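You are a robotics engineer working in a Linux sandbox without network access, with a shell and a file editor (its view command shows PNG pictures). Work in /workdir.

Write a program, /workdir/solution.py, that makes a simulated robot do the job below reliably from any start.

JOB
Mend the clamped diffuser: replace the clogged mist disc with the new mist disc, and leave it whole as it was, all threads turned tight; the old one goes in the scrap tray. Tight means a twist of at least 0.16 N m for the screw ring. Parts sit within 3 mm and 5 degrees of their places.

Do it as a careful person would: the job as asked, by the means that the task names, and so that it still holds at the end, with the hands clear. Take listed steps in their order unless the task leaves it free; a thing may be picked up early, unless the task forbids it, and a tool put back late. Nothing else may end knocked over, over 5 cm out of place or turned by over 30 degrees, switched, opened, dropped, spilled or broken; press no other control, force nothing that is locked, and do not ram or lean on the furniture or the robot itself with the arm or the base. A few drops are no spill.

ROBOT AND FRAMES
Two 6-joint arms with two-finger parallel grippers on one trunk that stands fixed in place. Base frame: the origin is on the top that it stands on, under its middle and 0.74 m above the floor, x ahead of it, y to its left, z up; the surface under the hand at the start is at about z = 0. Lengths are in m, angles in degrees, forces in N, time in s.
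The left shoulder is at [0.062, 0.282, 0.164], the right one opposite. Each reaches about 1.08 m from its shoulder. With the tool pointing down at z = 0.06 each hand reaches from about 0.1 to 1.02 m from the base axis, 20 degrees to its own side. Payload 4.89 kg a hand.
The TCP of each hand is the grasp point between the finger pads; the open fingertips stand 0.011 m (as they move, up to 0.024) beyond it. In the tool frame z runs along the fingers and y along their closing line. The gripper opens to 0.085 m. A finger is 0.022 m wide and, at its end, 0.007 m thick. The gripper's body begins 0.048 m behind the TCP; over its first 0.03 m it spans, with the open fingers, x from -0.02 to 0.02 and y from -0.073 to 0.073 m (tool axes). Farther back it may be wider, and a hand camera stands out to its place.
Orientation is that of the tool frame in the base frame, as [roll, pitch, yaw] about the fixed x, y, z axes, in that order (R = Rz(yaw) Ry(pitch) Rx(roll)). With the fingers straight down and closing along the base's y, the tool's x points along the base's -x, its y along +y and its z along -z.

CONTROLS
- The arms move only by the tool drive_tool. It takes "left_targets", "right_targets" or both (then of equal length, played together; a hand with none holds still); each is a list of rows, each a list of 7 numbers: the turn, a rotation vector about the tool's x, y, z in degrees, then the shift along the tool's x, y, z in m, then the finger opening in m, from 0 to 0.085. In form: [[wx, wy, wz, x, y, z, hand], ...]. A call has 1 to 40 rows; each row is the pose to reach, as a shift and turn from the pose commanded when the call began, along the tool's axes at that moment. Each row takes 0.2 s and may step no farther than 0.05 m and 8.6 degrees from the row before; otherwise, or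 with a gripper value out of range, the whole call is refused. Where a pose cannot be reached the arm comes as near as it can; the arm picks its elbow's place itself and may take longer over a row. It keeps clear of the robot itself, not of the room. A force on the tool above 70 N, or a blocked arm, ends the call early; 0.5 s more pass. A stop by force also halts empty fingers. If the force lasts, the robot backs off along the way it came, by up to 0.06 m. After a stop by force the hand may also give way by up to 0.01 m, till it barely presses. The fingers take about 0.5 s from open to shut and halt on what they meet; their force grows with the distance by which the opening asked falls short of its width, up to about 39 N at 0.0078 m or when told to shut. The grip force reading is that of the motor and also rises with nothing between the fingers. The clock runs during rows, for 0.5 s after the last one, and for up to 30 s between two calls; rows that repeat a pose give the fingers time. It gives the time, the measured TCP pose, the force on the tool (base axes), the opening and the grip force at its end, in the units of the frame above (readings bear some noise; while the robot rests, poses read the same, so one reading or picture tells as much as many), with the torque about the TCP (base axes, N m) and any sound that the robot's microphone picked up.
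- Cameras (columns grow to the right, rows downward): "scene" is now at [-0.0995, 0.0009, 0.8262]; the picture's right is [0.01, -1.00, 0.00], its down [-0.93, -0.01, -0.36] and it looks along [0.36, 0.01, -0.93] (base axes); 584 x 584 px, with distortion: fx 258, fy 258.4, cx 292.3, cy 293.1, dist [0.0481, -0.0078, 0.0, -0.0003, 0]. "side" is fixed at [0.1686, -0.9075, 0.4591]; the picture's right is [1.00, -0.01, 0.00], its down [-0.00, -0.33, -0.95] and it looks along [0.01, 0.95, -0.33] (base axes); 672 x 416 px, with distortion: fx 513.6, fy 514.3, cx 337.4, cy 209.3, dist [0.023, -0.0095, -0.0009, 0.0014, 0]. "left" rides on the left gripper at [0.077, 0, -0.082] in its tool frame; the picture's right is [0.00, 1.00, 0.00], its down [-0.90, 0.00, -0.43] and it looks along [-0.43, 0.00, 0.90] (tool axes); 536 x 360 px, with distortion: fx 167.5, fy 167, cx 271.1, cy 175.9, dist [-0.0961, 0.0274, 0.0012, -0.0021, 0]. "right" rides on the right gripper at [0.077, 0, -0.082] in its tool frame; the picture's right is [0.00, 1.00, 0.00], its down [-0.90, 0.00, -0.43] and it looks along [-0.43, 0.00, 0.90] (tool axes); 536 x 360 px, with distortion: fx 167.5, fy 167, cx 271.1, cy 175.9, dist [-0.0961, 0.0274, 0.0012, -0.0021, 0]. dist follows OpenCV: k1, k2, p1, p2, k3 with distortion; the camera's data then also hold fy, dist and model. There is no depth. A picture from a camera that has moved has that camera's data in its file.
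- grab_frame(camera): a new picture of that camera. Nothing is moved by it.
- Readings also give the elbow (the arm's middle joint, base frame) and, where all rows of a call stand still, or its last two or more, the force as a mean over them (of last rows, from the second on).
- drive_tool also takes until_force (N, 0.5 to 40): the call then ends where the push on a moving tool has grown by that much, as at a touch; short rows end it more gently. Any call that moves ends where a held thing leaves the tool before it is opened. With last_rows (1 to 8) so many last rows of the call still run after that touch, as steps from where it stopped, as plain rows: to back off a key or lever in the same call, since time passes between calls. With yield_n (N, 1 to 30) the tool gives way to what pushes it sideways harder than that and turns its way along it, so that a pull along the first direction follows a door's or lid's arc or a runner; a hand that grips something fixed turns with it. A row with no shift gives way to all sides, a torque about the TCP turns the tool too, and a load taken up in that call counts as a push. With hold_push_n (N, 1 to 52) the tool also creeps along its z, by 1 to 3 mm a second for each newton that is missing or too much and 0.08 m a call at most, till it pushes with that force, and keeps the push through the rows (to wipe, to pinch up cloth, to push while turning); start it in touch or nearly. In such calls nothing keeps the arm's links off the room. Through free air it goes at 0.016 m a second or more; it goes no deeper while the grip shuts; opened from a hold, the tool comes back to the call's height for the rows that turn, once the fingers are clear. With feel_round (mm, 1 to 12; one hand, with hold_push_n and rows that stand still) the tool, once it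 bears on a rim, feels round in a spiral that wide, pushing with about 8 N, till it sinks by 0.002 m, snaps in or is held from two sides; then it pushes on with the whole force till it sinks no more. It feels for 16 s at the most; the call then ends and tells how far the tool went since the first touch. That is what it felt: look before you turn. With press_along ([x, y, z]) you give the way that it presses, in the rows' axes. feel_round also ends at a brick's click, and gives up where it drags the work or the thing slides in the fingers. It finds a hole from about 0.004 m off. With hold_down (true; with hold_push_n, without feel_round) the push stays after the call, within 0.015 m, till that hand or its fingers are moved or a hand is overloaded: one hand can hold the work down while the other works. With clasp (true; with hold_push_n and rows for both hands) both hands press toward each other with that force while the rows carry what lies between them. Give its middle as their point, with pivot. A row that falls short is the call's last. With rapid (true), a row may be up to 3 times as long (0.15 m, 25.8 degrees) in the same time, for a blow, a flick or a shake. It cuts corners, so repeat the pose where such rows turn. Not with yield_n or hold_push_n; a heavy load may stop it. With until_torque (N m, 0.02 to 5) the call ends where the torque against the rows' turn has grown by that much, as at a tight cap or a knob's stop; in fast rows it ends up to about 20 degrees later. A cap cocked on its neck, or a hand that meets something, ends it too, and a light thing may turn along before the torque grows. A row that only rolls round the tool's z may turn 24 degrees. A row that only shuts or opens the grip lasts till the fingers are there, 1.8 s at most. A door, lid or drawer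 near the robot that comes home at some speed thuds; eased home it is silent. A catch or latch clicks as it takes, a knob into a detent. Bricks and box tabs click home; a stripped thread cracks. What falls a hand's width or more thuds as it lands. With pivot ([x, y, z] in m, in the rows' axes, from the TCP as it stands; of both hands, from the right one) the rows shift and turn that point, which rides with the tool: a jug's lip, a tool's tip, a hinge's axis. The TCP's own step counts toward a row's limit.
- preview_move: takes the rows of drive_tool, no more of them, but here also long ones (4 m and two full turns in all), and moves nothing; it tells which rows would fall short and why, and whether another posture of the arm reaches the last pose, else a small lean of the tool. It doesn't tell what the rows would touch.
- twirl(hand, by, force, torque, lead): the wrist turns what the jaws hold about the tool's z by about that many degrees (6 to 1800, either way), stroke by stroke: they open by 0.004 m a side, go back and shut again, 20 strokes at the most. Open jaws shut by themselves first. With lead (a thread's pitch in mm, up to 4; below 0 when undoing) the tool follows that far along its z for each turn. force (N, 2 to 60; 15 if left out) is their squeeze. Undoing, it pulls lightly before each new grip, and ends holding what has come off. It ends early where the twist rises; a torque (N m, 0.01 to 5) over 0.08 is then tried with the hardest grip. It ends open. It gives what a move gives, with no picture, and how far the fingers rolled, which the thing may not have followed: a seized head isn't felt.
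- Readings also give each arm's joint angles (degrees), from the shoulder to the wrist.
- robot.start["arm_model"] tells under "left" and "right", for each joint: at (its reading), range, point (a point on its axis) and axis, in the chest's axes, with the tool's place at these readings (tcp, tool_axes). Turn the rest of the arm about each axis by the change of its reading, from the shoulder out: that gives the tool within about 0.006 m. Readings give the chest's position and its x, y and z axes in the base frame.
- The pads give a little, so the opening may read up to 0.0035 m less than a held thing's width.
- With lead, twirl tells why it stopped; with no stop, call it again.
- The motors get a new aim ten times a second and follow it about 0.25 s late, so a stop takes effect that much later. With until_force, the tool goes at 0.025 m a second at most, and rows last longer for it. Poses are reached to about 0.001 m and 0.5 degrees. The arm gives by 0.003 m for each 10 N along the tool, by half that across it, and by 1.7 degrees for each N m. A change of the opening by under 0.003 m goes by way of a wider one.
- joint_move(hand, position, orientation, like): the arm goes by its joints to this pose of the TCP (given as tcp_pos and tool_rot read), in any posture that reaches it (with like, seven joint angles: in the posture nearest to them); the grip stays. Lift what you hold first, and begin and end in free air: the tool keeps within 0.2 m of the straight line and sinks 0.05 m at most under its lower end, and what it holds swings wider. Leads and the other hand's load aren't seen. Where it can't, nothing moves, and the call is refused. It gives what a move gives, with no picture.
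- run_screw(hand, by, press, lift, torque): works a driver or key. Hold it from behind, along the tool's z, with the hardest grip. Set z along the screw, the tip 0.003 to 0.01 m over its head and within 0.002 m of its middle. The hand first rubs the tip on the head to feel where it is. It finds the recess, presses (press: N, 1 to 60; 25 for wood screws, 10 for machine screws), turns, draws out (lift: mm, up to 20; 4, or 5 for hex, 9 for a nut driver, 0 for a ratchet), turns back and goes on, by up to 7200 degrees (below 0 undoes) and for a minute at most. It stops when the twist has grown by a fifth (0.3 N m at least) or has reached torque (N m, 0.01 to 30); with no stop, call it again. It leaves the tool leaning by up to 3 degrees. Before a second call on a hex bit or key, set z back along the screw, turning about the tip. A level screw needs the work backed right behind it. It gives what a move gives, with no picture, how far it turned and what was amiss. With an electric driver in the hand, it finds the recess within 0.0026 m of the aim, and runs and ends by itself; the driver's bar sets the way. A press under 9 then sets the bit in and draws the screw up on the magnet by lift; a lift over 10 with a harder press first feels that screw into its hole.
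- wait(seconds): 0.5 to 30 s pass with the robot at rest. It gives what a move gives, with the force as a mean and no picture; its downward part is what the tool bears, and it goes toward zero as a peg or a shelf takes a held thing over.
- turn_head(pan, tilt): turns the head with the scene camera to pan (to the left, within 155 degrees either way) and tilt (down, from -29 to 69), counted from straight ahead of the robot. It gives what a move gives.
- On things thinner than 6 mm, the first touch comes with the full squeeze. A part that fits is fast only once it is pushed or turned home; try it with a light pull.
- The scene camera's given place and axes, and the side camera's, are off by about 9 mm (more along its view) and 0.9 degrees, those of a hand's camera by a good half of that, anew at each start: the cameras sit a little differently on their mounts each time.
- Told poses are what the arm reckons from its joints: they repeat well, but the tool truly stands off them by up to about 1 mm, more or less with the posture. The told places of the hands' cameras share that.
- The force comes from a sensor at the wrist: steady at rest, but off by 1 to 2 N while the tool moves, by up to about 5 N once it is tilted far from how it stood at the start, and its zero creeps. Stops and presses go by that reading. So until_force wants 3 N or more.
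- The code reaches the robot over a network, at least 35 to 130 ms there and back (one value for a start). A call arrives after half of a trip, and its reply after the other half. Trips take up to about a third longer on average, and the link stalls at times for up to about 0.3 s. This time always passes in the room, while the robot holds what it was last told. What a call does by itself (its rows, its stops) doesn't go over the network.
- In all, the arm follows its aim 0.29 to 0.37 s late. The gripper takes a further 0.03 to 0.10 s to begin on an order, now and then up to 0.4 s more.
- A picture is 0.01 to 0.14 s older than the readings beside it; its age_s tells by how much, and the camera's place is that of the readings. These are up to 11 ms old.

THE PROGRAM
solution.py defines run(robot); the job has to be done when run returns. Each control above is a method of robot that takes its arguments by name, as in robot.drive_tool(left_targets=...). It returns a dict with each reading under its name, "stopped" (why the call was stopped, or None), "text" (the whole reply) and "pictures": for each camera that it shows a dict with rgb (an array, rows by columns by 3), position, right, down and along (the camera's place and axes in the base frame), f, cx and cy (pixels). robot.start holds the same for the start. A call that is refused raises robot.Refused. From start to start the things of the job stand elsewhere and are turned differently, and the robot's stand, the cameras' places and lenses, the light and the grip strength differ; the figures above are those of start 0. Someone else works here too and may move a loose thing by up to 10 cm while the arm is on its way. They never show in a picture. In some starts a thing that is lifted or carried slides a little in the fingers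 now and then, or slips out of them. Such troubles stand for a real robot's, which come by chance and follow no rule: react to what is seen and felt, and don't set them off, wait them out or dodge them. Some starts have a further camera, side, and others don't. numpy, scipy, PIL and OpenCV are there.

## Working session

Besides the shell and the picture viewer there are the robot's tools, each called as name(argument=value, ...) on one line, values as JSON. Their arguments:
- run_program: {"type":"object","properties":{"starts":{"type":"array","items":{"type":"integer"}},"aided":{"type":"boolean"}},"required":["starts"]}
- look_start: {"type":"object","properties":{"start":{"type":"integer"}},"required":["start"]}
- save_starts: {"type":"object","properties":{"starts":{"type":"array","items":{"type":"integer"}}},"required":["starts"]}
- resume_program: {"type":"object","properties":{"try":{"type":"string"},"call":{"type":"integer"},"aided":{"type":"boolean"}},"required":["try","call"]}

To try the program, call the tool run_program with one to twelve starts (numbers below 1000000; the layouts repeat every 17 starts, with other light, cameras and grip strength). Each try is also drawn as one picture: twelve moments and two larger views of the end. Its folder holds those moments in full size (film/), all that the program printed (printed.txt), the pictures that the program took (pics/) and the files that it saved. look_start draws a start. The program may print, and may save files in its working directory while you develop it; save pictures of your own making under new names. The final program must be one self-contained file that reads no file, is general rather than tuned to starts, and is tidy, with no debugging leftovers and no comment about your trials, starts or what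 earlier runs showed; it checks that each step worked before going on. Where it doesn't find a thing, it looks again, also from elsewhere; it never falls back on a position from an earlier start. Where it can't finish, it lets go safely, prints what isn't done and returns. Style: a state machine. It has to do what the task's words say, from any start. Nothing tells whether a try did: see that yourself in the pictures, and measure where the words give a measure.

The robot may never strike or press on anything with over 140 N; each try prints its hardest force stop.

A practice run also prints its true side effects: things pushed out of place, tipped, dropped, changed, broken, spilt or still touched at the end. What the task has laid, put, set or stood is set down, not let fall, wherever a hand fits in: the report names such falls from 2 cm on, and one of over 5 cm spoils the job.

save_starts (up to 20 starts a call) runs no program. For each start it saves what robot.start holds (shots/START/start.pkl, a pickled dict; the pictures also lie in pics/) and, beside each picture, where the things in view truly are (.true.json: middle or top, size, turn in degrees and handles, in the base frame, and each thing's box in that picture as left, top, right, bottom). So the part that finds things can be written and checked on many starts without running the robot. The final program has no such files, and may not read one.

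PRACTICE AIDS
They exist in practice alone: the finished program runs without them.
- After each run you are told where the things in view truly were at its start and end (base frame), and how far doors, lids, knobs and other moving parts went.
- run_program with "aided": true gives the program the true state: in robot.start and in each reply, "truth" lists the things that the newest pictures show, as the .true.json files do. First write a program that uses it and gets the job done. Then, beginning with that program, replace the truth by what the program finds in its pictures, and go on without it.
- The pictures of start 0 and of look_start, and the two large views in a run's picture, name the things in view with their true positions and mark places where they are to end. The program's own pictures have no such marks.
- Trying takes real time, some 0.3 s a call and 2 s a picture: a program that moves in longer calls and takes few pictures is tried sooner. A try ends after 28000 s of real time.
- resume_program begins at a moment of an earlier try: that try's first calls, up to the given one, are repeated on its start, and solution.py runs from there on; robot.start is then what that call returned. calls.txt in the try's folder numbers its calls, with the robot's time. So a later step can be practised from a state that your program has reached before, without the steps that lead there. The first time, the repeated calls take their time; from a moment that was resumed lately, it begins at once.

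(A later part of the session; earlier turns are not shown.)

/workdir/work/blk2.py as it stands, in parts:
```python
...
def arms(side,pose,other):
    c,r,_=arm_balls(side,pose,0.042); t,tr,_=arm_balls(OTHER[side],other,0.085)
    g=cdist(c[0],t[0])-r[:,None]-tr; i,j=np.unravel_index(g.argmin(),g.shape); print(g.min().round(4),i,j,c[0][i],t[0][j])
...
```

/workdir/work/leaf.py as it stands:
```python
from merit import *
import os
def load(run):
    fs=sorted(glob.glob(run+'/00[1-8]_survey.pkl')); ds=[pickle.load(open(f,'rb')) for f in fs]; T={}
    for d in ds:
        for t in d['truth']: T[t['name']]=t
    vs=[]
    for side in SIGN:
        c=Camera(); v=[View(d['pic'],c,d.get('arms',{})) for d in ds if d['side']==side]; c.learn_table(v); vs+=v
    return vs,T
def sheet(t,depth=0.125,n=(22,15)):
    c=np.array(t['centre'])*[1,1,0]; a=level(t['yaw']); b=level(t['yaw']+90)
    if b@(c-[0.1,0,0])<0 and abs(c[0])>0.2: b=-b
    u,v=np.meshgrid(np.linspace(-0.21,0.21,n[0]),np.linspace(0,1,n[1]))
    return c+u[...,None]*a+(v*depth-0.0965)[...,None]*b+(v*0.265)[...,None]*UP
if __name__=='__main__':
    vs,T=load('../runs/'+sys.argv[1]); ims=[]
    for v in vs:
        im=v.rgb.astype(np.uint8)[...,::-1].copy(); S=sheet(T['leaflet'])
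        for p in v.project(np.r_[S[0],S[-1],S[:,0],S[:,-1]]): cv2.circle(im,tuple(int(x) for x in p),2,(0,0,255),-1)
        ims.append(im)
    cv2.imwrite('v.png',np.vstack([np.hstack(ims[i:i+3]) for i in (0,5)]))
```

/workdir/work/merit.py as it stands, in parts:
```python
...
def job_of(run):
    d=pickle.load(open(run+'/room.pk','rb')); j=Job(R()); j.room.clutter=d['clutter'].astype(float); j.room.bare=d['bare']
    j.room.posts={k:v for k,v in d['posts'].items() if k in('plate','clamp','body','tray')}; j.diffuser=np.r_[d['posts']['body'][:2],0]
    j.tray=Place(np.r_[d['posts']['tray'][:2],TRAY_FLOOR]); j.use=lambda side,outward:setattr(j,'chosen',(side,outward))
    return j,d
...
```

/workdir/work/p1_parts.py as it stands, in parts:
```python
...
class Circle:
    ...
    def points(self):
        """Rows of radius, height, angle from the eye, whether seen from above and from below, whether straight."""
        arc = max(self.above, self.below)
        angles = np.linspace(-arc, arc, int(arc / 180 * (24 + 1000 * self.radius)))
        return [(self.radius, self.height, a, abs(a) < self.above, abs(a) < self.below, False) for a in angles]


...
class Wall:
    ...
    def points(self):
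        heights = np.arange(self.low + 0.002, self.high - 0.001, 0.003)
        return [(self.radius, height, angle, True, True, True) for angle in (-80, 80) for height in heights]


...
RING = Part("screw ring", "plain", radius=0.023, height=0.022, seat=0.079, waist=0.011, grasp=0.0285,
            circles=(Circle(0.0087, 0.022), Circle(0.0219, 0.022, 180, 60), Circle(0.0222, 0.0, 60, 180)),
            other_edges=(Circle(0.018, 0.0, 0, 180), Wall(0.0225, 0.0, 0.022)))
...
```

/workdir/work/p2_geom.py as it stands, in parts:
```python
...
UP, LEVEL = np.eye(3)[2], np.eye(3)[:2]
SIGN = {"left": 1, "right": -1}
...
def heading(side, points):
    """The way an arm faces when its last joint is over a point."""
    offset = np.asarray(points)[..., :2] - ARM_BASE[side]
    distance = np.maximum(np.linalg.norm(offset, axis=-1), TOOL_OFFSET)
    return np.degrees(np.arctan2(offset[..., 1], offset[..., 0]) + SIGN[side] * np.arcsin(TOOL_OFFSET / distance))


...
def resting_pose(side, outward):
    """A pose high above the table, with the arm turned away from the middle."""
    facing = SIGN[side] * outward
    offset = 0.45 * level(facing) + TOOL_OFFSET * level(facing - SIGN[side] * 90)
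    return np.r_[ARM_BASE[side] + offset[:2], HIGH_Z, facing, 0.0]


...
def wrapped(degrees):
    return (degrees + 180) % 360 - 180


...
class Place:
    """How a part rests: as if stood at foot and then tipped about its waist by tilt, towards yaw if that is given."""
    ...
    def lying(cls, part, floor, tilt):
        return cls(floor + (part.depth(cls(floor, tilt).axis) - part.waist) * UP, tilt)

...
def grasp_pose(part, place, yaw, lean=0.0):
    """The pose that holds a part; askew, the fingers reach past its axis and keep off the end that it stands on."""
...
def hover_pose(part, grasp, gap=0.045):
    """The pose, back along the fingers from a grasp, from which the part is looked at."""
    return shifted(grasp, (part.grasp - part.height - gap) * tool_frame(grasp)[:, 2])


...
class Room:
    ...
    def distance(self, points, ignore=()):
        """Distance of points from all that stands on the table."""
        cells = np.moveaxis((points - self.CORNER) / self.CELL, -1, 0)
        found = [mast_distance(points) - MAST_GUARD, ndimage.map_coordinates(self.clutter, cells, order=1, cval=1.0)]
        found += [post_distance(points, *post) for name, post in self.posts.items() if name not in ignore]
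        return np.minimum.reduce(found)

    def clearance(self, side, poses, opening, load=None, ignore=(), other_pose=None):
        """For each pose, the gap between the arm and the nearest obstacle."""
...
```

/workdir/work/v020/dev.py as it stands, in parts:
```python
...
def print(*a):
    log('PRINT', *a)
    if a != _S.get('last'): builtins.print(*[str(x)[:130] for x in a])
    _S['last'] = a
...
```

run_program(starts=[39,37,0,12,41,42,43,44,45,46,47,48], aided=true)

```text
start 39: the program ran to its end; ended at 1645 s after 716 calls; force stops 0; side effects: none; picture: runs/026_start39/film.png
truly, at the start (base frame, m): mist disc middle [0.133, 0.311, 0.009], turned -174.0 degrees; diffuser chimney middle [0.07, 0.15, 0.108], turned -90.0 degrees; clogged mist disc middle [0.07, 0.15, 0.089], turned -90.0 degrees; scrap tray top [0.12, -0.13, 0.004], turned -94.0 degrees; kitchen roll middle [0.46, 0.46, 0.115], turned -50.0 degrees
truly, at the end (base frame, m): mist disc middle [0.07, 0.149, 0.089], turned 135.0 degrees; screw ring middle [-0.045, 0.278, 0.011], turned -169.0 degrees; diffuser chimney middle [-0.08, 0.14, 0.032], turned -153.0 degrees; clogged mist disc middle [0.119, -0.132, 0.013], turned -86.0 degrees; scrap tray top [0.12, -0.13, 0.004], turned -94.0 degrees; kitchen roll middle [0.46, 0.46, 0.115], turned -50.0 degrees; bean tin middle [0.05, -0.97, 0.025], turned -82.0 degrees
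While unscrewing the ring: TEST DROP screw ring.
While putting the clogged disc in the scrap tray: TEST DROP clogged disc.
While setting the ring on its thread: the screw ring slipped out of the fingers.
While setting the ring on its thread: the screw ring could not be brought to its place.
While setting the ring on its thread: the screw ring slipped out of the fingers.
Not done: setting the ring on its thread; tightening the ring; putting back the chimney.

start 37: the program ran to its end; ended at 1026 s after 326 calls; force stops 0; side effects: none; picture: runs/026_start37/film.png
truly, at the start (base frame, m): mist disc middle [0.063, 0.298, 0.009], turned -77.0 degrees; diffuser chimney middle [0.07, 0.1, 0.108], turned -90.0 degrees; scrap tray top [0.12, -0.18, 0.004], turned -94.0 degrees; kitchen roll middle [0.46, 0.41, 0.115], turned -50.0 degrees; leaflet middle [0.339, 0.022, 0.133], turned -105.0 degrees
truly, at the end (base frame, m): mist disc middle [0.07, 0.099, 0.089], turned -145.0 degrees; screw ring middle [0.07, 0.1, 0.09], turned 58.0 degrees; diffuser chimney middle [0.069, 0.1, 0.108], turned -109.0 degrees; clogged mist disc middle [0.124, -0.179, 0.013], turned -145.0 degrees; scrap tray top [0.12, -0.18, 0.004], turned -94.0 degrees; kitchen roll middle [0.46, 0.41, 0.115], turned -50.0 degrees; bean tin middle [0.05, -1.02, 0.025], turned -82.0 degrees
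While taking off the chimney: TEST DROP chimney.
While unscrewing the ring: the screw ring slipped out of the fingers.
The diffuser is mended.

start 0: the program ran to its end; ended at 702 s after 246 calls; force stops 0; side effects: none; picture: runs/026_start0/film.png
truly, at the start (base frame, m): mist disc middle [0.049, 0.184, 0.009], turned -109.0 degrees; diffuser chimney middle [0.12, 0.05, 0.108], turned -90.0 degrees; scrap tray top [0.17, -0.23, 0.004], turned -94.0 degrees; kitchen roll middle [0.51, 0.36, 0.115], turned -50.0 degrees; leaflet middle [0.377, -0.037, 0.133], turned -88.0 degrees
truly, at the end (base frame, m): mist disc middle [0.12, 0.05, 0.089], turned -94.0 degrees; screw ring middle [0.12, 0.05, 0.09], turned -117.0 degrees; diffuser chimney middle [0.12, 0.049, 0.108], turned -37.0 degrees; clogged mist disc middle [0.168, -0.233, 0.013], turned -145.0 degrees; scrap tray top [0.17, -0.23, 0.004], turned -94.0 degrees; kitchen roll middle [0.51, 0.36, 0.115], turned -50.0 degrees; bean tin middle [0.1, -1.07, 0.025], turned -82.0 degrees
While taking off the chimney: TEST DROP chimney.
While putting in the new disc: TEST DROP new disc.
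The diffuser is mended.

start 12: the program ran to its end; ended at 978 s after 322 calls; force stops 0; side effects: none; picture: runs/026_start12/film.png
truly, at the start (base frame, m): mist disc middle [0.171, 0.174, 0.009], turned 77.0 degrees; screw ring middle [0.07, 0.1, 0.09], turned -90.0 degrees; diffuser chimney middle [0.07, 0.1, 0.108], turned -90.0 degrees; clogged mist disc middle [0.07, 0.1, 0.089], turned -90.0 degrees; scrap tray top [0.12, -0.18, 0.004], turned -94.0 degrees; kitchen roll middle [0.46, 0.41, 0.115], turned -50.0 degrees; leaflet middle [0.369, -0.016, 0.133], turned -85.0 degrees
truly, at the end (base frame, m): mist disc middle [0.07, 0.099, 0.089], turned -98.0 degrees; screw ring middle [0.07, 0.1, 0.09], turned -81.0 degrees; diffuser chimney middle [0.07, 0.1, 0.108], turned -90.0 degrees; clogged mist disc middle [0.122, -0.181, 0.013], turned -67.0 degrees; scrap tray top [0.12, -0.18, 0.004], turned -94.0 degrees; kitchen roll middle [0.46, 0.41, 0.115], turned -50.0 degrees; bean tin middle [0.05, -1.02, 0.025], turned -82.0 degrees
While unscrewing the ring: TEST DROP screw ring.
While putting in the new disc: TEST DROP new disc.
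The diffuser is mended.

start 41: the program ran to its end; ended at 739 s after 223 calls; force stops 0; side effects: none; picture: runs/026_start41/film.png
truly, at the start (base frame, m): mist disc middle [0.181, 0.289, 0.009], turned 125.0 degrees; diffuser chimney middle [0.12, 0.15, 0.108], turned -90.0 degrees; scrap tray top [0.17, -0.13, 0.004], turned -94.0 degrees; kitchen roll middle [0.51, 0.46, 0.115], turned -50.0 degrees; leaflet middle [0.385, 0.023, 0.133], turned -94.0 degrees
truly, at the end (base frame, m): mist disc middle [0.121, 0.151, 0.089], turned -11.0 degrees; screw ring middle [0.12, 0.15, 0.09], turned 29.0 degrees; diffuser chimney middle [0.119, 0.151, 0.108], turned -94.0 degrees; clogged mist disc middle [0.17, -0.133, 0.013], turned 56.0 degrees; scrap tray top [0.17, -0.13, 0.004], turned -94.0 degrees; kitchen roll middle [0.51, 0.46, 0.115], turned -50.0 degrees; bean tin middle [0.1, -0.97, 0.025], turned -82.0 degrees
While putting the clogged disc in the scrap tray: TEST DROP clogged disc.
While putting in the new disc: the right arm found no way through.
While putting in the new disc: TEST DROP new disc.
The diffuser is mended.

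start 42: the program ran to its end; ended at 659 s after 227 calls; force stops 0; side effects: none; picture: runs/026_start42/film.png
truly, at the start (base frame, m): mist disc middle [0.108, 0.187, 0.009], turned 56.0 degrees; diffuser chimney middle [0.12, 0.05, 0.108], turned -90.0 degrees; scrap tray top [0.17, -0.23, 0.004], turned -94.0 degrees; kitchen roll middle [0.51, 0.36, 0.115], turned -50.0 degrees; leaflet middle [0.413, 0.041, 0.133], turned -85.0 degrees
truly, at the end (base frame, m): mist disc middle [0.004, 0.044, 0.012], turned 164.0 degrees; screw ring middle [0.12, -0.1, 0.011], turned -143.0 degrees; diffuser chimney middle [0.22, -0.061, 0.032], turned -132.0 degrees; clogged mist disc middle [0.17, -0.237, 0.013], turned -89.0 degrees; scrap tray top [0.17, -0.23, 0.004], turned -94.0 degrees; kitchen roll middle [0.51, 0.36, 0.115], turned -50.0 degrees; bean tin middle [0.1, -1.07, 0.025], turned -82.0 degrees
While putting the clogged disc in the scrap tray: TEST DROP clogged disc.
While putting in the new disc: TEST DROP new disc.
While putting in the new disc: no hand has room to take the new disc.
While putting in the new disc: the new disc is lost.
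Not done: putting in the new disc; setting the ring on its thread; tightening the ring; putting back the chimney.

start 43: the program ran to its end; ended at 747 s after 257 calls; force stops 0; side effects: none; picture: runs/026_start43/film.png
truly, at the start (base frame, m): mist disc middle [0.219, -0.151, 0.009], turned 22.0 degrees; screw ring middle [0.13, -0.1, 0.09], turned 90.0 degrees; diffuser chimney middle [0.13, -0.1, 0.108], turned 90.0 degrees; scrap tray top [0.08, 0.18, 0.004], turned 86.0 degrees
truly, at the end (base frame, m): mist disc middle [0.13, -0.101, 0.089], turned 72.0 degrees; screw ring middle [0.13, -0.1, 0.09], turned -42.0 degrees; diffuser chimney middle [0.131, -0.1, 0.108], turned 90.0 degrees; clogged mist disc middle [0.076, 0.184, 0.013], turned -90.0 degrees; scrap tray top [0.08, 0.18, 0.004], turned 86.0 degrees
While unscrewing the ring: TEST DROP screw ring.
While putting the clogged disc in the scrap tray: TEST DROP clogged disc.
The diffuser is mended.

start 44: the program ran to its end; ended at 693 s after 228 calls; force stops 0; side effects: none; picture: runs/026_start44/film.png
truly, at the start (base frame, m): mist disc middle [0.076, 0.237, 0.009], turned -123.0 degrees; screw ring middle [0.07, 0.1, 0.09], turned -90.0 degrees; diffuser chimney middle [0.07, 0.1, 0.108], turned -90.0 degrees; clogged mist disc middle [0.07, 0.1, 0.089], turned -90.0 degrees; scrap tray top [0.12, -0.18, 0.004], turned -94.0 degrees; leaflet middle [0.409, 0.035, 0.133], turned -90.0 degrees; kitchen roll middle [0.46, 0.41, 0.115], turned -50.0 degrees
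truly, at the end (base frame, m): mist disc middle [0.07, 0.099, 0.089], turned -96.0 degrees; screw ring middle [0.07, 0.1, 0.09], turned -89.0 degrees; diffuser chimney middle [0.07, 0.1, 0.108], turned -90.0 degrees; clogged mist disc middle [0.118, -0.178, 0.013], turned 53.0 degrees; scrap tray top [0.12, -0.18, 0.004], turned -94.0 degrees; kitchen roll middle [0.46, 0.41, 0.115], turned -50.0 degrees; bean tin middle [0.05, -1.02, 0.025], turned -82.0 degrees
While unscrewing the ring: TEST DROP screw ring.
While putting the clogged disc in the scrap tray: TEST DROP clogged disc.
The diffuser is mended.

start 45: the program ran to its end; ended at 883 s after 288 calls; force stops 0; side effects: none; picture: runs/026_start45/film.png
truly, at the start (base frame, m): mist disc middle [0.207, 0.1, 0.009], turned -37.0 degrees; screw ring middle [0.12, 0.15, 0.09], turned -90.0 degrees; diffuser chimney middle [0.12, 0.15, 0.108], turned -90.0 degrees; clogged mist disc middle [0.12, 0.15, 0.089], turned -90.0 degrees; scrap tray top [0.17, -0.13, 0.004], turned -94.0 degrees; leaflet middle [0.422, 0.102, 0.133], turned -106.0 degrees; kitchen roll middle [0.51, 0.46, 0.115], turned -50.0 degrees; scrap tray middle [0.17, -0.13, 0.013], turned -94.0 degrees
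truly, at the end (base frame, m): mist disc middle [0.12, 0.15, 0.089], turned -58.0 degrees; screw ring middle [0.12, 0.15, 0.09], turned -86.0 degrees; diffuser chimney middle [0.12, 0.149, 0.108], turned -90.0 degrees; clogged mist disc middle [0.173, -0.133, 0.013], turned 168.0 degrees; scrap tray top [0.17, -0.13, 0.004], turned -94.0 degrees; kitchen roll middle [0.51, 0.46, 0.115], turned -50.0 degrees; bean tin middle [0.1, -0.97, 0.025], turned -82.0 degrees
While unscrewing the ring: TEST DROP screw ring.
While putting the clogged disc in the scrap tray: TEST DROP clogged disc.
The diffuser is mended.

start 46: the program ran to its end; ended at 811 s after 297 calls; force stops 0; side effects: none; picture: runs/026_start46/film.png
truly, at the start (base frame, m): mist disc middle [0.171, 0.174, 0.009], turned 77.0 degrees; screw ring middle [0.07, 0.1, 0.09], turned -90.0 degrees; diffuser chimney middle [0.07, 0.1, 0.108], turned -90.0 degrees; scrap tray top [0.12, -0.18, 0.004], turned -94.0 degrees; leaflet middle [0.369, -0.016, 0.133], turned -85.0 degrees; kitchen roll middle [0.46, 0.41, 0.115], turned -50.0 degrees
truly, at the end (base frame, m): mist disc middle [0.069, 0.1, 0.089], turned 35.0 degrees; screw ring middle [0.07, 0.1, 0.09], turned -103.0 degrees; diffuser chimney middle [0.07, 0.1, 0.108], turned -37.0 degrees; clogged mist disc middle [0.126, -0.178, 0.013], turned -50.0 degrees; scrap tray top [0.12, -0.18, 0.004], turned -94.0 degrees; kitchen roll middle [0.46, 0.41, 0.115], turned -50.0 degrees; bean tin middle [0.05, -1.02, 0.025], turned -82.0 degrees
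While taking off the chimney: TEST DROP chimney.
While putting the clogged disc in the scrap tray: TEST DROP clogged disc.
The diffuser is mended.

start 47: the program ran to its end; ended at 942 s after 329 calls; force stops 0; side effects: none; picture: runs/026_start47/film.png
truly, at the start (base frame, m): mist disc middle [0.063, 0.273, 0.009], turned -20.0 degrees; screw ring middle [0.12, 0.05, 0.09], turned -90.0 degrees; diffuser chimney middle [0.12, 0.05, 0.108], turned -90.0 degrees; clogged mist disc middle [0.12, 0.05, 0.089], turned -90.0 degrees; scrap tray top [0.17, -0.23, 0.004], turned -94.0 degrees; kitchen roll middle [0.51, 0.36, 0.115], turned -50.0 degrees; leaflet middle [0.393, -0.024, 0.133], turned -84.0 degrees
truly, at the end (base frame, m): mist disc middle [0.12, 0.051, 0.089], turned -17.0 degrees; screw ring middle [0.12, 0.05, 0.09], turned -72.0 degrees; diffuser chimney middle [0.12, 0.049, 0.108], turned -124.0 degrees; clogged mist disc middle [0.17, -0.229, 0.013], turned -159.0 degrees; scrap tray top [0.17, -0.23, 0.004], turned -94.0 degrees; kitchen roll middle [0.51, 0.36, 0.115], turned -50.0 degrees; bean tin middle [0.1, -1.07, 0.025], turned -82.0 degrees
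While taking off the chimney: TEST DROP chimney.
While taking off the chimney: the chimney slipped out of the fingers.
While unscrewing the ring: TEST DROP screw ring.
The diffuser is mended.

start 48: the program ran to its end; ended at 766 s after 259 calls; force stops 0; side effects: none; picture: runs/026_start48/film.png
truly, at the start (base frame, m): mist disc middle [0.154, 0.218, 0.009], turned -180.0 degrees; diffuser chimney middle [0.12, 0.05, 0.108], turned -90.0 degrees; scrap tray top [0.17, -0.23, 0.004], turned -94.0 degrees; kitchen roll middle [0.51, 0.36, 0.115], turned -50.0 degrees; leaflet middle [0.394, 0.027, 0.133], turned -91.0 degrees
truly, at the end (base frame, m): mist disc middle [0.12, 0.051, 0.089], turned 162.0 degrees; screw ring middle [0.12, 0.05, 0.09], turned -14.0 degrees; diffuser chimney middle [0.12, 0.05, 0.108], turned 89.0 degrees; clogged mist disc middle [0.168, -0.234, 0.013], turned -54.0 degrees; scrap tray top [0.17, -0.23, 0.004], turned -94.0 degrees; kitchen roll middle [0.51, 0.36, 0.115], turned -50.0 degrees; bean tin middle [0.1, -1.07, 0.025], turned -82.0 degrees
While taking off the chimney: TEST DROP chimney.
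While unscrewing the ring: TEST DROP screw ring.
The diffuser is mended.
```

```bash
cd /workdir/runs/026_start39; grep -n "set_on_ring\|PRINT" log.txt | cut -c1-160 | head -30; echo; awk '/insert_new_disc  /{f=1} f' log.txt | grep -v "^ *[0-9]* *stop" | cut -c1-210 | head -90
```

```text
24:  242 PRINT While unscrewing the ring: TEST DROP screw ring.
46:  369 PRINT While putting the clogged disc in the scrap tray: TEST DROP clogged disc.
83:  551 insert_new_disc  () -> set_on_ring cpu5.5
89:  568 set_on_ring () TROUBLE the screw ring slipped out of the fingers
90:  568 PRINT While setting the ring on its thread: the screw ring slipped out of the fingers.
139:  779 set_on_ring () TROUBLE the screw ring could not be brought to its place
140:  779 PRINT While setting the ring on its thread: the screw ring could not be brought to its place.
182:  907 set_on_ring () TROUBLE the screw ring could not be brought to its place
183:  907 PRINT While setting the ring on its thread: the screw ring could not be brought to its place.
234: 1112 set_on_ring () TROUBLE the screw ring could not be brought to its place
235: 1112 PRINT While setting the ring on its thread: the screw ring could not be brought to its place.
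278: 1254 set_on_ring () TROUBLE the screw ring could not be brought to its place
279: 1254 PRINT While setting the ring on its thread: the screw ring could not be brought to its place.
319: 1382 set_on_ring () TROUBLE the screw ring could not be brought to its place
320: 1382 PRINT While setting the ring on its thread: the screw ring could not be brought to its place.
362: 1510 set_on_ring () TROUBLE the screw ring could not be brought to its place
363: 1510 PRINT While setting the ring on its thread: the screw ring could not be brought to its place.
404: 1634 set_on_ring () TROUBLE the screw ring slipped out of the fingers
405: 1634 PRINT While setting the ring on its thread: the screw ring slipped out of the fingers.
406: 1644 PRINT Not done: setting the ring on its thread; tightening the ring; putting back the chimney.

  551 insert_new_disc  () -> set_on_ring cpu5.5
  551 choose_grasp  (screw ring, P[0.14 0.02 0.  ] t0 yNone) -> [  0.14     0.02     0.0285 -36.3005   0.    ] cpu0.7
  556    locate 42 see [0.1398 0.0202 0.    ] d [-0.2  0.2  0. ] q1.00
  560    locate 43 see [0.1396 0.0205 0.    ] d [-0.1  0.3  0. ] q0.95
  564 lift  (screw ring, P[0.1398 0.0202 0.    ] t0 yNone) -> None cpu0.0
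  568 set_on_ring () TROUBLE the screw ring slipped out of the fingers
  568 PRINT While setting the ring on its thread: the screw ring slipped out of the fingers.
  576       truth 44 screw ring ([0.196, 0.039, 0.011], 180)
  589    sightings 46 [[0.19, 0.04, 0.0], [0.07, 0.15, 0.08], [0.07, 0.15, 0.08], [-0.05, 0.14, 0.0]]
  589 choose_grasp  (screw ring, P[0.19 0.04 0.  ] t0 yNone) -> [  0.1878   0.0408   0.0289 -21.3005 -12.    ] cpu0.6
  595    locate 47 see [0.1959 0.0394 0.    ] d [ 5.9 -0.6  0. ] q0.52
  608    recognise 4 (P[ 0.1963  0.0391 -0.0003] t180 yNone, 0.7358)
  608 examine  (screw ring, [0.19 0.04 0.  ]) -> P[ 0.1963  0.0391 -0.0003] t180 yNone cpu7.7
  608 search  (screw ring) -> P[ 0.1963  0.0391 -0.0003] t180 yNone cpu8.3
  608 choose_grasp  (screw ring, P[ 0.1963  0.0391 -0.0003] t180 yNone) -> [  0.1941   0.04     0.0286 -21.3005 -12.    ] cpu0.5
  621    locate 52 see [0.1959 0.0396 0.0217] d [-0.4  0.5  0. ] q0.69
  630 lift  (screw ring, P[ 0.1959  0.0396 -0.0003] t180 yNone) -> None cpu0.0
  630 free_spot  () -> (P[-0.06  0.24  0.  ] t180 yNone, [ -0.0618   0.2385   0.0289  38.6995 -12.    ]) cpu2.9
  646 choose_grasp  (screw ring, P[-0.06  0.24  0.  ] t180 yNone) -> [ -0.066    0.2407   0.0264  -6.6634 -40.    ] cpu0.6
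  650       truth 53 screw ring ([-0.059, 0.241, 0.011], 180)
  650    locate 53 see [-0.0589  0.2417  0.022 ] d [1.1 1.7 0. ] q0.64
  659 lift  (screw ring, P[-0.0589  0.2417  0.    ] t180 yNone) -> None cpu0.0
  659 free_spot  () -> (P[-0.02    0.32    0.0112] t-90 y-142, [  -0.0321    0.3105    0.0283 -141.6634   50.    ]) cpu0.8
  681 choose_grasp  (screw ring, P[-0.02    0.32    0.0112] t-90 y-142) -> [ -0.0304   0.3118   0.029   38.3366 -40.    ] cpu0.1
  695       truth 54 screw ring ([-0.016, 0.316, 0.023], 90)
  695    locate 54 see [-0.0233  0.3108  0.0222] d [ 5.3 -2.3  0. ] q0.58
  704 lift  (screw ring, P[-0.0147  0.3177  0.0112] t-90 y-142) -> None cpu0.0
  704 free_spot  () -> (P[-0.04    0.28    0.0112] t90 y23, [ -0.0522   0.2747   0.029   23.4231 -40.1   ]) cpu1.2
  715 choose_grasp  (screw ring, P[-0.04    0.28    0.0112] t90 y23) -> [ -0.0479   0.2766   0.0298  23.4231 -24.    ] cpu0.2
  718       truth 55 screw ring ([-0.043, 0.283, 0.023], 90)
  718    locate 55 see [-0.0528  0.2795  0.0222] d [-2.7  3.9  0. ] q0.63
  727 lift  (screw ring, P[-0.0427  0.2839  0.0112] t90 y23) -> None cpu0.0
  727 free_spot  () -> (P[-0.04    0.28    0.0112] t90 y23, [ -0.0479   0.2766   0.0298  23.3643 -24.    ]) cpu0.8
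  738 choose_grasp  (screw ring, P[-0.04    0.28    0.0112] t90 y23) -> [ -0.0479   0.2766   0.0298  23.3643 -24.    ] cpu0.2
  739       truth 56 screw ring ([-0.04, 0.28, 0.023], 90)
  739    locate 56 see [-0.0494  0.2763  0.0222] d [0.7 0.7 0. ] q0.62
  748 lift  (screw ring, P[-0.0393  0.2807  0.0112] t90 y23) -> None cpu0.0
  748 free_spot  () -> (P[-0.04    0.28    0.0112] t90 y23, [ -0.0479   0.2766   0.0298  23.3469 -23.9   ]) cpu1.2
  758 choose_grasp  (screw ring, P[-0.04    0.28    0.0112] t90 y23) -> [ -0.0479   0.2766   0.0298  23.3469 -24.    ] cpu0.1
  760       truth 57 screw ring ([-0.041, 0.28, 0.023], 90)
  760    locate 57 see [-0.0503  0.2763  0.0222] d [-0.2  0.7  0. ] q0.64
  768 lift  (screw ring, P[-0.0402  0.2807  0.0112] t90 y23) -> None cpu0.0
  768 free_spot  () -> (P[-0.04    0.28    0.0112] t90 y23, [ -0.048    0.2766   0.0298  23.3601 -24.2   ]) cpu1.2
  779 set_on_ring () TROUBLE the screw ring could not be brought to its place
  779 PRINT While setting the ring on its thread: the screw ring could not be brought to its place.
  782 choose_grasp  (screw ring, P[-0.04    0.28    0.0112] t90 y23) -> [ -0.0479   0.2766   0.0298  23.3601 -24.    ] cpu0.2
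  785       truth 58 screw ring ([-0.043, 0.28, 0.023], 90)
  785    locate 58 see [-0.0526  0.276   0.0222] d [-2.6  0.4  0. ] q0.63
  794 lift  (screw ring, P[-0.0426  0.2804  0.0112] t90 y23) -> None cpu0.0
  794 free_spot  () -> (P[-0.04    0.28    0.0112] t90 y23, [ -0.0479   0.2766   0.0298  23.2408 -24.1   ]) cpu1.2
  804 choose_grasp  (screw ring, P[-0.04    0.28    0.0112] t90 y23) -> [ -0.0479   0.2766   0.0298  23.2408 -24.    ] cpu0.2
  806       truth 59 screw ring ([-0.041, 0.28, 0.023], 90)
  806    locate 59 see [-0.0508  0.2764  0.0222] d [-0.7  0.7  0. ] q0.65
  815 lift  (screw ring, P[-0.0407  0.2807  0.0112] t90 y23) -> None cpu0.0
  815 free_spot  () -> (P[-0.04    0.28    0.0112] t90 y23, [ -0.0478   0.2766   0.0298  23.2817 -23.8   ]) cpu1.0
  826 choose_grasp  (screw ring, P[-0.04    0.28    0.0112] t90 y23) -> [ -0.0479   0.2766   0.0298  23.2817 -24.    ] cpu0.2
  827    locate 60 see [-0.0504  0.276   0.0222] d [-0.3  0.4  0. ] q0.60
  835 lift  (screw ring, P[-0.0403  0.2804  0.0112] t90 y23) -> None cpu0.0
  835 free_spot  () -> (P[-0.04    0.28    0.0112] t90 y23, [ -0.0479   0.2766   0.0298  23.2596 -24.1   ]) cpu0.7
  846 choose_grasp  (screw ring, P[-0.04    0.28    0.0112] t90 y23) -> [ -0.0479   0.2766   0.0298  23.2596 -24.    ] cpu0.1
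  847       truth 61 screw ring ([-0.044, 0.287, 0.023], 90)
  847    locate 61 see [-0.0533  0.2828  0.0222] d [-3.2  7.2  0. ] q0.64
  856 lift  (screw ring, P[-0.0432  0.2872  0.0112] t90 y23) -> None cpu0.0
  856 free_spot  () -> (P[-0.04    0.28    0.0112] t90 y38, [ -0.0467   0.2748   0.0298  38.1    -23.7   ]) cpu1.1
  866 choose_grasp  (screw ring, P[-0.04    0.28    0.0112] t90 y38) -> [ -0.0468   0.2747   0.0298  38.1    -24.    ] cpu0.1
  868       truth 62 screw ring ([-0.044, 0.285, 0.023], 90)
  868    locate 62 see [-0.0525  0.2787  0.0222] d [-3.8  5.5  0. ] q0.67
  876 lift  (screw ring, P[-0.0438  0.2855  0.0112] t90 y38) -> None cpu0.0
  876 free_spot  () -> (P[-0.04    0.28    0.0112] t90 y38, [ -0.0469   0.2746   0.0298  37.9595 -24.4   ]) cpu1.1
  887 choose_grasp  (screw ring, P[-0.04    0.28    0.0112] t90 y38) -> [ -0.0468   0.2747   0.0298  37.9595 -24.    ] cpu0.1
  888       truth 63 screw ring ([-0.041, 0.28, 0.023], 90)
  888    locate 63 see [-0.0492  0.2736  0.0222] d [-0.5  0.3  0. ] q0.66
  897 lift  (screw ring, P[-0.0405  0.2803  0.0112] t90 y38) -> None cpu0.0
  897 free_spot  () -> (P[-0.04    0.28    0.0112] t90 y38, [ -0.0468   0.2747   0.0298  38.0751 -24.1   ]) cpu0.7
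  907 set_on_ring () TROUBLE the screw ring could not be brought to its place
  907 PRINT While setting the ring on its thread: the screw ring could not be brought to its place.
  910 choose_grasp  (screw ring, P[-0.04    0.28    0.0112] t90 y38) -> [ -0.0468   0.2747   0.0298  38.0751 -24.    ] cpu0.1
  913       truth 64 screw ring ([-0.039, 0.276, 0.023], 90)
  913    locate 64 see [-0.0472  0.2697  0.0222] d [ 1.5 -3.5  0. ] q0.65
  921 lift  (screw ring, P[-0.0385  0.2765  0.0112] t90 y38) -> None cpu0.0
  921 free_spot  () -> (P[-0.04    0.28    0.0112] t90 y38, [ -0.0468   0.2747   0.0298  38.1    -24.    ]) cpu1.3
  932 choose_grasp  (screw ring, P[-0.04    0.28    0.0112] t90 y38) -> [ -0.0468   0.2747   0.0298  38.1    -24.    ] cpu0.1
  934       truth 65 screw ring ([-0.041, 0.28, 0.023], 90)
  934    locate 65 see [-0.0492  0.2738  0.0222] d [-0.5  0.5  0. ] q0.69
  942 lift  (screw ring, P[-0.0405  0.2805  0.0112] t90 y38) -> None cpu0.0
  942 free_spot  () -> (P[-0.04    0.28    0.0112] t90 y38, [ -0.0467   0.2747   0.0298  38.1    -23.9   ]) cpu1.1
  953 choose_grasp  (screw ring, P[-0.04    0.28    0.0112] t90 y38) -> [ -0.0468   0.2747   0.0298  38.1    -24.    ] cpu0.1
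  954    locate 66 see [-0.0494  0.2735  0.0222] d [-0.8  0.3  0. ] q0.65
  963 lift  (screw ring, P[-0.0408  0.2803  0.0112] t90 y38) -> None cpu0.0
  963 free_spot  () -> (P[-0.04    0.28    0.0112] t90 y38, [ -0.0467   0.2747   0.0298  38.1    -23.8   ]) cpu1.2
```

```bash
cd /workdir/work; cat lib.py | head -40; echo -----; cat world.py; echo ----; cat merit.py | head -30; sed -n 1,22p ../runs/026_start39/log.txt | cut -c1-200; tail -8 ../runs/026_start39/log.txt | cut -c1-200
```

```text
exec(''.join(open('/workdir/work/'+f).read() for f in ('p0_head.py','p1_parts.py','p2_geom.py','p3_vision.py','p4_hand.py','p5_job.py')))
PARTS={p.name:p for p in (CHIMNEY,RING,OLD_DISC,NEW_DISC)}
def view_of(d):
    c=Camera(); c.table_colour=d['table']; c.mount=d['mount']; return View(d["pic"],c,d["arms"])
-----
from leaf import *
import copy
NAMES={'chimney':'diffuser chimney','screw ring':'screw ring','clogged disc':'clogged mist disc','new disc':'mist disc'}
def world(run):
    """job with the room rebuilt by the present code from the run's first survey"""
    vs,T=load(run); j,d=job_of(run)
    room=Room(); room.posts=dict(j.room.posts); room.arms=j.room.arms
    for h in j.hands.values(): h.room=room
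    j.room=room
    for v in vs: room.carve(v)
    j.note_place(CHIMNEY,j.seat(CHIMNEY))
    for f in [f for f in likely_places(vs,'blue',0.012,0.0126) if np.linalg.norm(f-j.diffuser)<FAR][:1]: j.note_place(NEW_DISC,Place(f))
    room.map_clutter()
    return j,vs,T
def all_runs():
    return sorted({r.split('_')[1]:r for r in sorted(glob.glob('../runs/01[4-9]_start*')+glob.glob('../runs/02*_start*')) if os.path.exists(r+'/008_survey.pkl') and os.path.exists(r+'/room.pk')}.values())
def one(run):
    j,vs,T=world(run); room=j.room; out=[run[8:].ljust(12)]
    if 'leaflet' in T:
        S=sheet(T['leaflet'],0.148)[2:]
        out.append('leaf %3.0f'%(1000*ndimage.map_coordinates(room.clutter,np.moveaxis((S-room.CORNER)/0.01,-1,0),order=1,cval=1.0).max()))
    j.favour(CHIMNEY,j.seat(CHIMNEY)); out.append(j.favoured)
    for p,pl in((CHIMNEY,j.seat(CHIMNEY)),(OLD_DISC,j.seat(OLD_DISC)),(OLD_DISC,j.tray)):
        out.append([int(1000*j.roomiest(s,p,pl,outward=95)[1]) for s in SIGN])
    if NEW_DISC in j.places:
        pl=j.places[NEW_DISC]; pose=j.choose_grasp(NEW_DISC,pl); out+=[pose.round(2),j.chosen,int(1000*j.roomiest(j.chosen[0],NEW_DISC,pl,LEANS,j.chosen[1])[1])]
    return ' '.join(map(str,out))
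if __name__=='__main__':
    from multiprocessing import Pool
    with Pool(2) as P:
        for o in P.imap(one,all_runs()): print(o,flush=True)
----
from lib import *
import pickle,glob,re,sys
np.set_printoptions(suppress=True,precision=3,linewidth=200)
class R:
    start={f'{s}_{k}':v for s in SIGN for k,v in dict(tcp_pos=[0.5,0.3*SIGN[s],0.4],tool_rot=[180,0,180],opening=0.085).items()}
    start.update({f'{s}_joint angles':[0]*7 for s in SIGN})
def job_of(run):
    d=pickle.load(open(run+'/room.pk','rb')); j=Job(R()); j.room.clutter=d['clutter'].astype(float); j.room.bare=d['bare']
    j.room.posts={k:v for k,v in d['posts'].items() if k in('plate','clamp','body','tray')}; j.diffuser=np.r_[d['posts']['body'][:2],0]
    j.tray=Place(np.r_[d['posts']['tray'][:2],TRAY_FLOOR]); j.use=lambda side,outward:setattr(j,'chosen',(side,outward))
    return j,d
if __name__=='__main__':
  for run in sorted(glob.glob('../runs/019_start*')+glob.glob('../runs/015_start*')):
    j,d=job_of(run); j.favour(CHIMNEY,j.seat(CHIMNEY)); out=[run[8:],j.diffuser[:2],j.favoured]
    for p in (CHIMNEY,RING,OLD_DISC):
        out.append([float(j.roomiest(s,p,j.seat(p),outward=95)[1].round(3)) for s in SIGN])
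    out.append([float(j.roomiest(s,OLD_DISC,j.tray,outward=95)[1].round(3)) for s in SIGN])
    m=re.search(r'\(new disc, P\[([-\d. ]+)\]',open(run+'/log.txt').read()) or re.search(r'choose_grasp.*new disc.*?\[([-\d. ]+)\]',open(run+'/log.txt').read())
    if m:
        pl=Place(np.array(m[1].split(),float)); j.note_place(NEW_DISC,pl); pose=j.choose_grasp(NEW_DISC,pl); out+=[pose,j.chosen,j.roomiest(j.chosen[0],NEW_DISC,pl,LEANS,j.chosen[1])[1].round(3)]
    print(*out)
    8       truth 1 mist disc ([0.133, 0.311, 0.009], 0)
    8       truth 1 diffuser chimney ([0.07, 0.15, 0.108], 0)
    8       truth 1 clogged mist disc ([0.07, 0.15, 0.089], 0)
   15       truth 3 scrap tray ([0.12, -0.13, 0.013], 0)
   20       truth 4 screw ring ([0.07, 0.15, 0.09], 0)
   59    locate 9 calibrate [0.07   0.1408 0.    ] d [-14.5  -2.9   0. ] q0.48
   76    calib [0.0702 0.1499 0.    ] q0.64 [  4.   -3.8 -10.6  -2.1  -6.4  -2.7]
   76 find_things  () -> remove_chimney cpu7.8
   76 choose_grasp  (chimney, P[0.0702 0.1499 0.076 ] t0 yNone) -> [0.0702 0.1499 0.107  1.8739 0.    ] cpu0.1
   86    locate 14 see [0.0701 0.15   0.076 ] d [-0.1  0.1  0. ] q0.79
   96 lift  (chimney, P[0.0701 0.15   0.076 ] t0 yNone) -> None cpu0.0
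   96 free_spot  () -> (P[-0.08  0.14  0.  ] t0 yNone, [ -0.08     0.14     0.031  -61.2214  -0.1   ]) cpu2.0
  106    stop left [-0.08, 0.1399, 0.0306] [0.0, -0.5, 0.5] 0.06 stopped in row 15 (left hand): touch  
  107    stop left [-0.08, 0.1398, 0.0306] [0.0, -0.1, 0.3] 0.06 stopped in row 3 (left hand): touch  
  111 remove_chimney  () -> remove_ring cpu2.6
  111 choose_grasp  (screw ring, P[0.0702 0.1499 0.079 ] t0 yNone) -> [  0.0702   0.1499   0.1075 -43.1261   0.    ] cpu0.2
  116       truth 15 diffuser chimney ([-0.08, 0.14, 0.032], 0)
  116    locate 15 see [0.0702 0.1501 0.079 ] d [0.1 0.2 0. ] q0.86
  225    stop left [0.0697, 0.1499, 0.1193] [-0.2, 0.9, 0.3] 0.046 it has come off its thread and is still held -360.0 
  228 lift  (screw ring, P[0.0697 0.1499 0.0908] t0 yNone) -> None cpu0.0
  228 free_spot  () -> (P[0.16 0.02 0.  ] t0 yNone, [  0.16     0.02     0.0285 -41.9983  -0.1   ]) cpu1.9
  240 DROP screw ring [  0.1706   0.1889   0.092  -84.0007  50.    ]
 1620       truth 102 screw ring ([-0.042, 0.279, 0.023], 90)
 1620    locate 102 see [-0.0497  0.2725  0.0222] d [-1.  -0.7  0. ] q0.66
 1629 lift  (screw ring, P[-0.041   0.2793  0.0112] t90 y38) -> None cpu0.0
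 1629 free_spot  () -> (P[-0.04    0.28    0.0112] t90 y38, [ -0.0468   0.2747   0.0298  37.9807 -24.2   ]) cpu1.3
 1634    stop left [-0.0469, 0.2741, 0.0472] [-0.2, -0.3, 1.1] 0.0405 stopped in row 7 (left hand): touch  
 1634 set_on_ring () TROUBLE the screw ring slipped out of the fingers
 1634 PRINT While setting the ring on its thread: the screw ring slipped out of the fingers.
 1644 PRINT Not done: setting the ring on its thread; tightening the ring; putting back the chimney.
```

View /workdir/runs/026_start39/film.png

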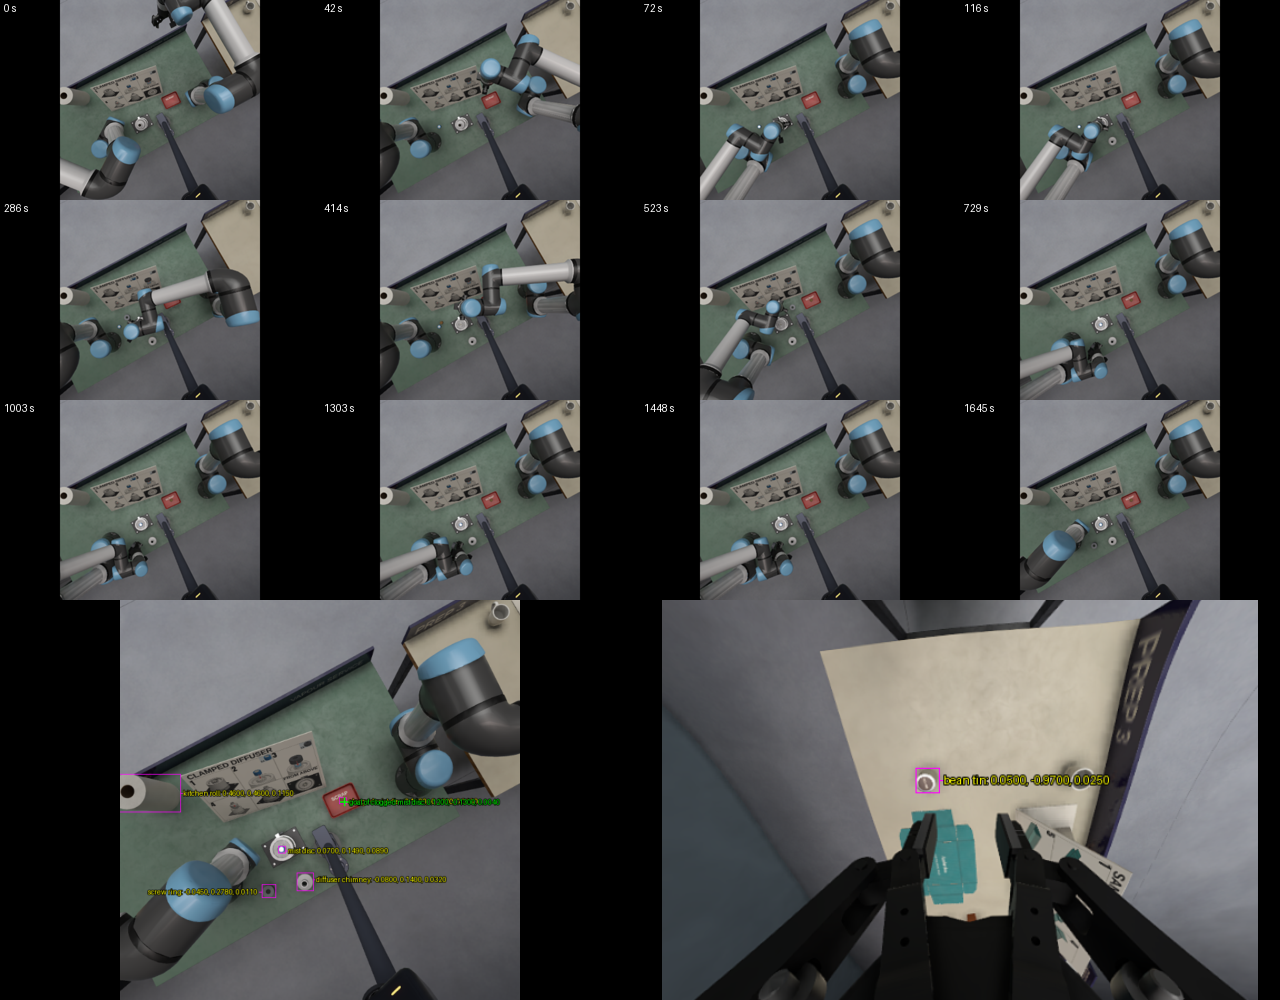

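```bash
cd /workdir/work; cat > turn.py <<'E'
from world import *
import time
run=sys.argv[1]
j,d=job_of(run)
for k,v in d['posts'].items():
    if k in('chimney','new disc','clogged disc'): j.room.posts[k]=v
for s in SIGN: j.room.arms[s]=resting_pose(s,95); j.hands[s].pose=resting_pose(s,20)
part=RING
spots=j.room.points[::2,::2,0].reshape(-1,3)
gaps=np.minimum(j.room.bare[::2,::2].ravel(),j.room.distance(spots+0.005*UP))-part.span
ok=spots[gaps>0.012]; print(len(ok))
xs=np.unique(ok[:,0].round(2))[::-1]; ys=np.unique(ok[:,1].round(2))[::-1]
ys=ys[np.abs(ys)<0.5]
for side in SIGN:
  print(side)
  for x in xs:
    row=''
    for y in ys:
        p=np.array([x,y,0])
        if np.abs(ok-p).sum(1).min()>0.001: row+=' '; continue
        pl=Place.lying(part,p,90); yaws=heading(side,p)+np.arange(-180,180,15)
        def g(turn,lean):
            poses=np.array([grasp_pose(part,replace(pl,yaw=yw),heading(side,p)+wrapped(yw+turn-heading(side,p)),lean) for yw in yaws])
            return np.minimum(j.room.clearance(side,poses,0.064),j.room.clearance(side,[hover_pose(part,q) for q in poses],0.064))
        a=g(0,-24); b=np.maximum(g(0,50),g(180,-40))
        m=np.minimum(a,b).max()
        row+='#' if m>0.01 else '+' if m>0 else '.'
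    print('%5.2f'%x,row)
print(ys[0],ys[-1])
E
python3 turn.py ../runs/026_start39
```

```text
1019
left
 0.50       ......................................... 
 0.48        ...      ............................... 
 0.46        ..            .......................... 
 0.44        .                   .................... 
 0.42        .                       ................ 
 0.40       ..                        ............... 
 0.38      ..                          .............. 
 0.36 .......                          .............. 
 0.34 .......                          .............. 
 0.32 +......                          .............. 
 0.30 ++.....                          .............. 
 0.28 .......                          .............. 
 0.26 ........                         ...............
 0.24 ........                         ...+++.........
 0.22 ...........                       .+............
 0.20 .................                  .............
 0.18 .......................             ............
 0.16 .......    ...      ......          ............
 0.14 .          ..        .....           .....      
 0.12            .          ....           ....       
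 0.10            .          ....           ....       
 0.08          ...                        .....       
 0.06          ...                        .....       
 0.04          ...                        .....       
 0.02         ....                     ++......       
 0.00        ......                .............      
-0.02       ........               .............      
-0.04      ..........              ..............     
-0.06 ..............              ................... 
-0.08 ..............       .     .................... 
-0.10     ..........       ..........                 
right
 0.50       ......................................... 
 0.48        ...      ............................... 
 0.46        ..            .......................... 
 0.44        .                   ......+...++++...... 
 0.42        .                       ...+.+++++...... 
 0.40       ..                        ..+++++#++..... 
 0.38      ..                          .+..+++.+..... 
 0.36 .......                          ...+.++#...... 
 0.34 .......                          ..+++###...... 
 0.32 .......                          ...####+...... 
 0.30 .......                          ...+++++...... 
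 0.28 .......                          ...+###....... 
 0.26 ........                         ...+##.........
 0.24 ........                         ...#+..........
 0.22 ...........                       +#+...........
 0.20 .................                  +............
 0.18 .......................             ............
 0.16 .......    ...      ......          ............
 0.14 .          ..        .....           .....      
 0.12            .          ....           ....       
 0.10            .          ....           ....       
 0.08          ...                        .....       
 0.06          ...                        .....       
 0.04          ...                        .....       
 0.02         ....                     ........       
 0.00        ......                .............      
-0.02       ........               .............      
-0.04      ..........              ..............     
-0.06 ..............              ................... 
-0.08 ..............       .     .................... 
-0.10     ..........       ..........                 
0.48 -0.46
```

```bash
cd /workdir/work; cat flip.py; cat leaf.py | head -20
```

```text
from lib import *
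import pickle,glob,re
from multiprocessing import Pool
def one(run):
    out=[]; log=open(run+'/log.txt').read().split('\n'); part=None
    for i,l in enumerate(log):
        m=re.search(r'choose_grasp +\(([a-z ]+), P\[.*?\] t(\d+)',l)
        if m: part,tilt=m[1],int(m[2])
        m=re.search(r'locate (\d+) see \[([^\]]*)\].* q([\d.]+)',l)
        if m and part=='screw ring' and tilt in(0,180) and float(m[3])>0.33:
            f='%s/%03d_see.pkl'%(run,int(m[1])); d=pickle.load(open(f,'rb')); v=view_of(d)
            t=[x for x in d['truth'] if x['name']=='screw ring' and 'centre' in x]
            if not t: continue
            foot=np.array(m[2].split(),float); ax=UP*(1 if tilt==0 else -1); w=foot+RING.waist*ax
            if np.linalg.norm(w-t[0]['centre'])>0.01: continue
            q=[v.agreement(RING.edges,w-RING.waist*a,a) for a in(ax,-ax)]
            right=abs(t[0]['tilt']-tilt)<20
            out.append((right,q[0]-q[1],float(m[3]),*q,tilt,t[0]['tilt'],w[2],f[8:]))
    return out
if __name__=='__main__':
    with Pool(2) as P: R=sum(P.map(one,glob.glob('../runs/01[459]_*')+glob.glob('../runs/020_*')),[])
    pr=lambda r:print(r[0],'%.2f q%.2f  %.2f %.2f exp%d true%d z%.3f %s'%r[1:])
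    good=sorted(r for r in R if r[0]); print(len(good))
    for r in good[:12]: pr(r)
    for r in sorted(r for r in R if not r[0]): pr(r)
from merit import *
import os
def load(run):
    fs=sorted(glob.glob(run+'/00[1-8]_survey.pkl')); ds=[pickle.load(open(f,'rb')) for f in fs]; T={}
    for d in ds:
        for t in d['truth']: T[t['name']]=t
    vs=[]
    for side in SIGN:
        c=Camera(); v=[View(d['pic'],c,d.get('arms',{})) for d in ds if d['side']==side]; c.learn_table(v); vs+=v
    return vs,T
def sheet(t,depth=0.125,n=(22,15)):
    c=np.array(t['centre'])*[1,1,0]; a=level(t['yaw']); b=level(t['yaw']+90)
    if b@(c-[0.1,0,0])<0 and abs(c[0])>0.2: b=-b
    u,v=np.meshgrid(np.linspace(-0.21,0.21,n[0]),np.linspace(0,1,n[1]))
    return c+u[...,None]*a+(v*depth-0.0965)[...,None]*b+(v*0.265)[...,None]*UP
if __name__=='__main__':
    vs,T=load('../runs/'+sys.argv[1]); ims=[]
    for v in vs:
        im=v.rgb.astype(np.uint8)[...,::-1].copy(); S=sheet(T['leaflet'])
        for p in v.project(np.r_[S[0],S[-1],S[:,0],S[:,-1]]): cv2.circle(im,tuple(int(x) for x in p),2,(0,0,255),-1)
```

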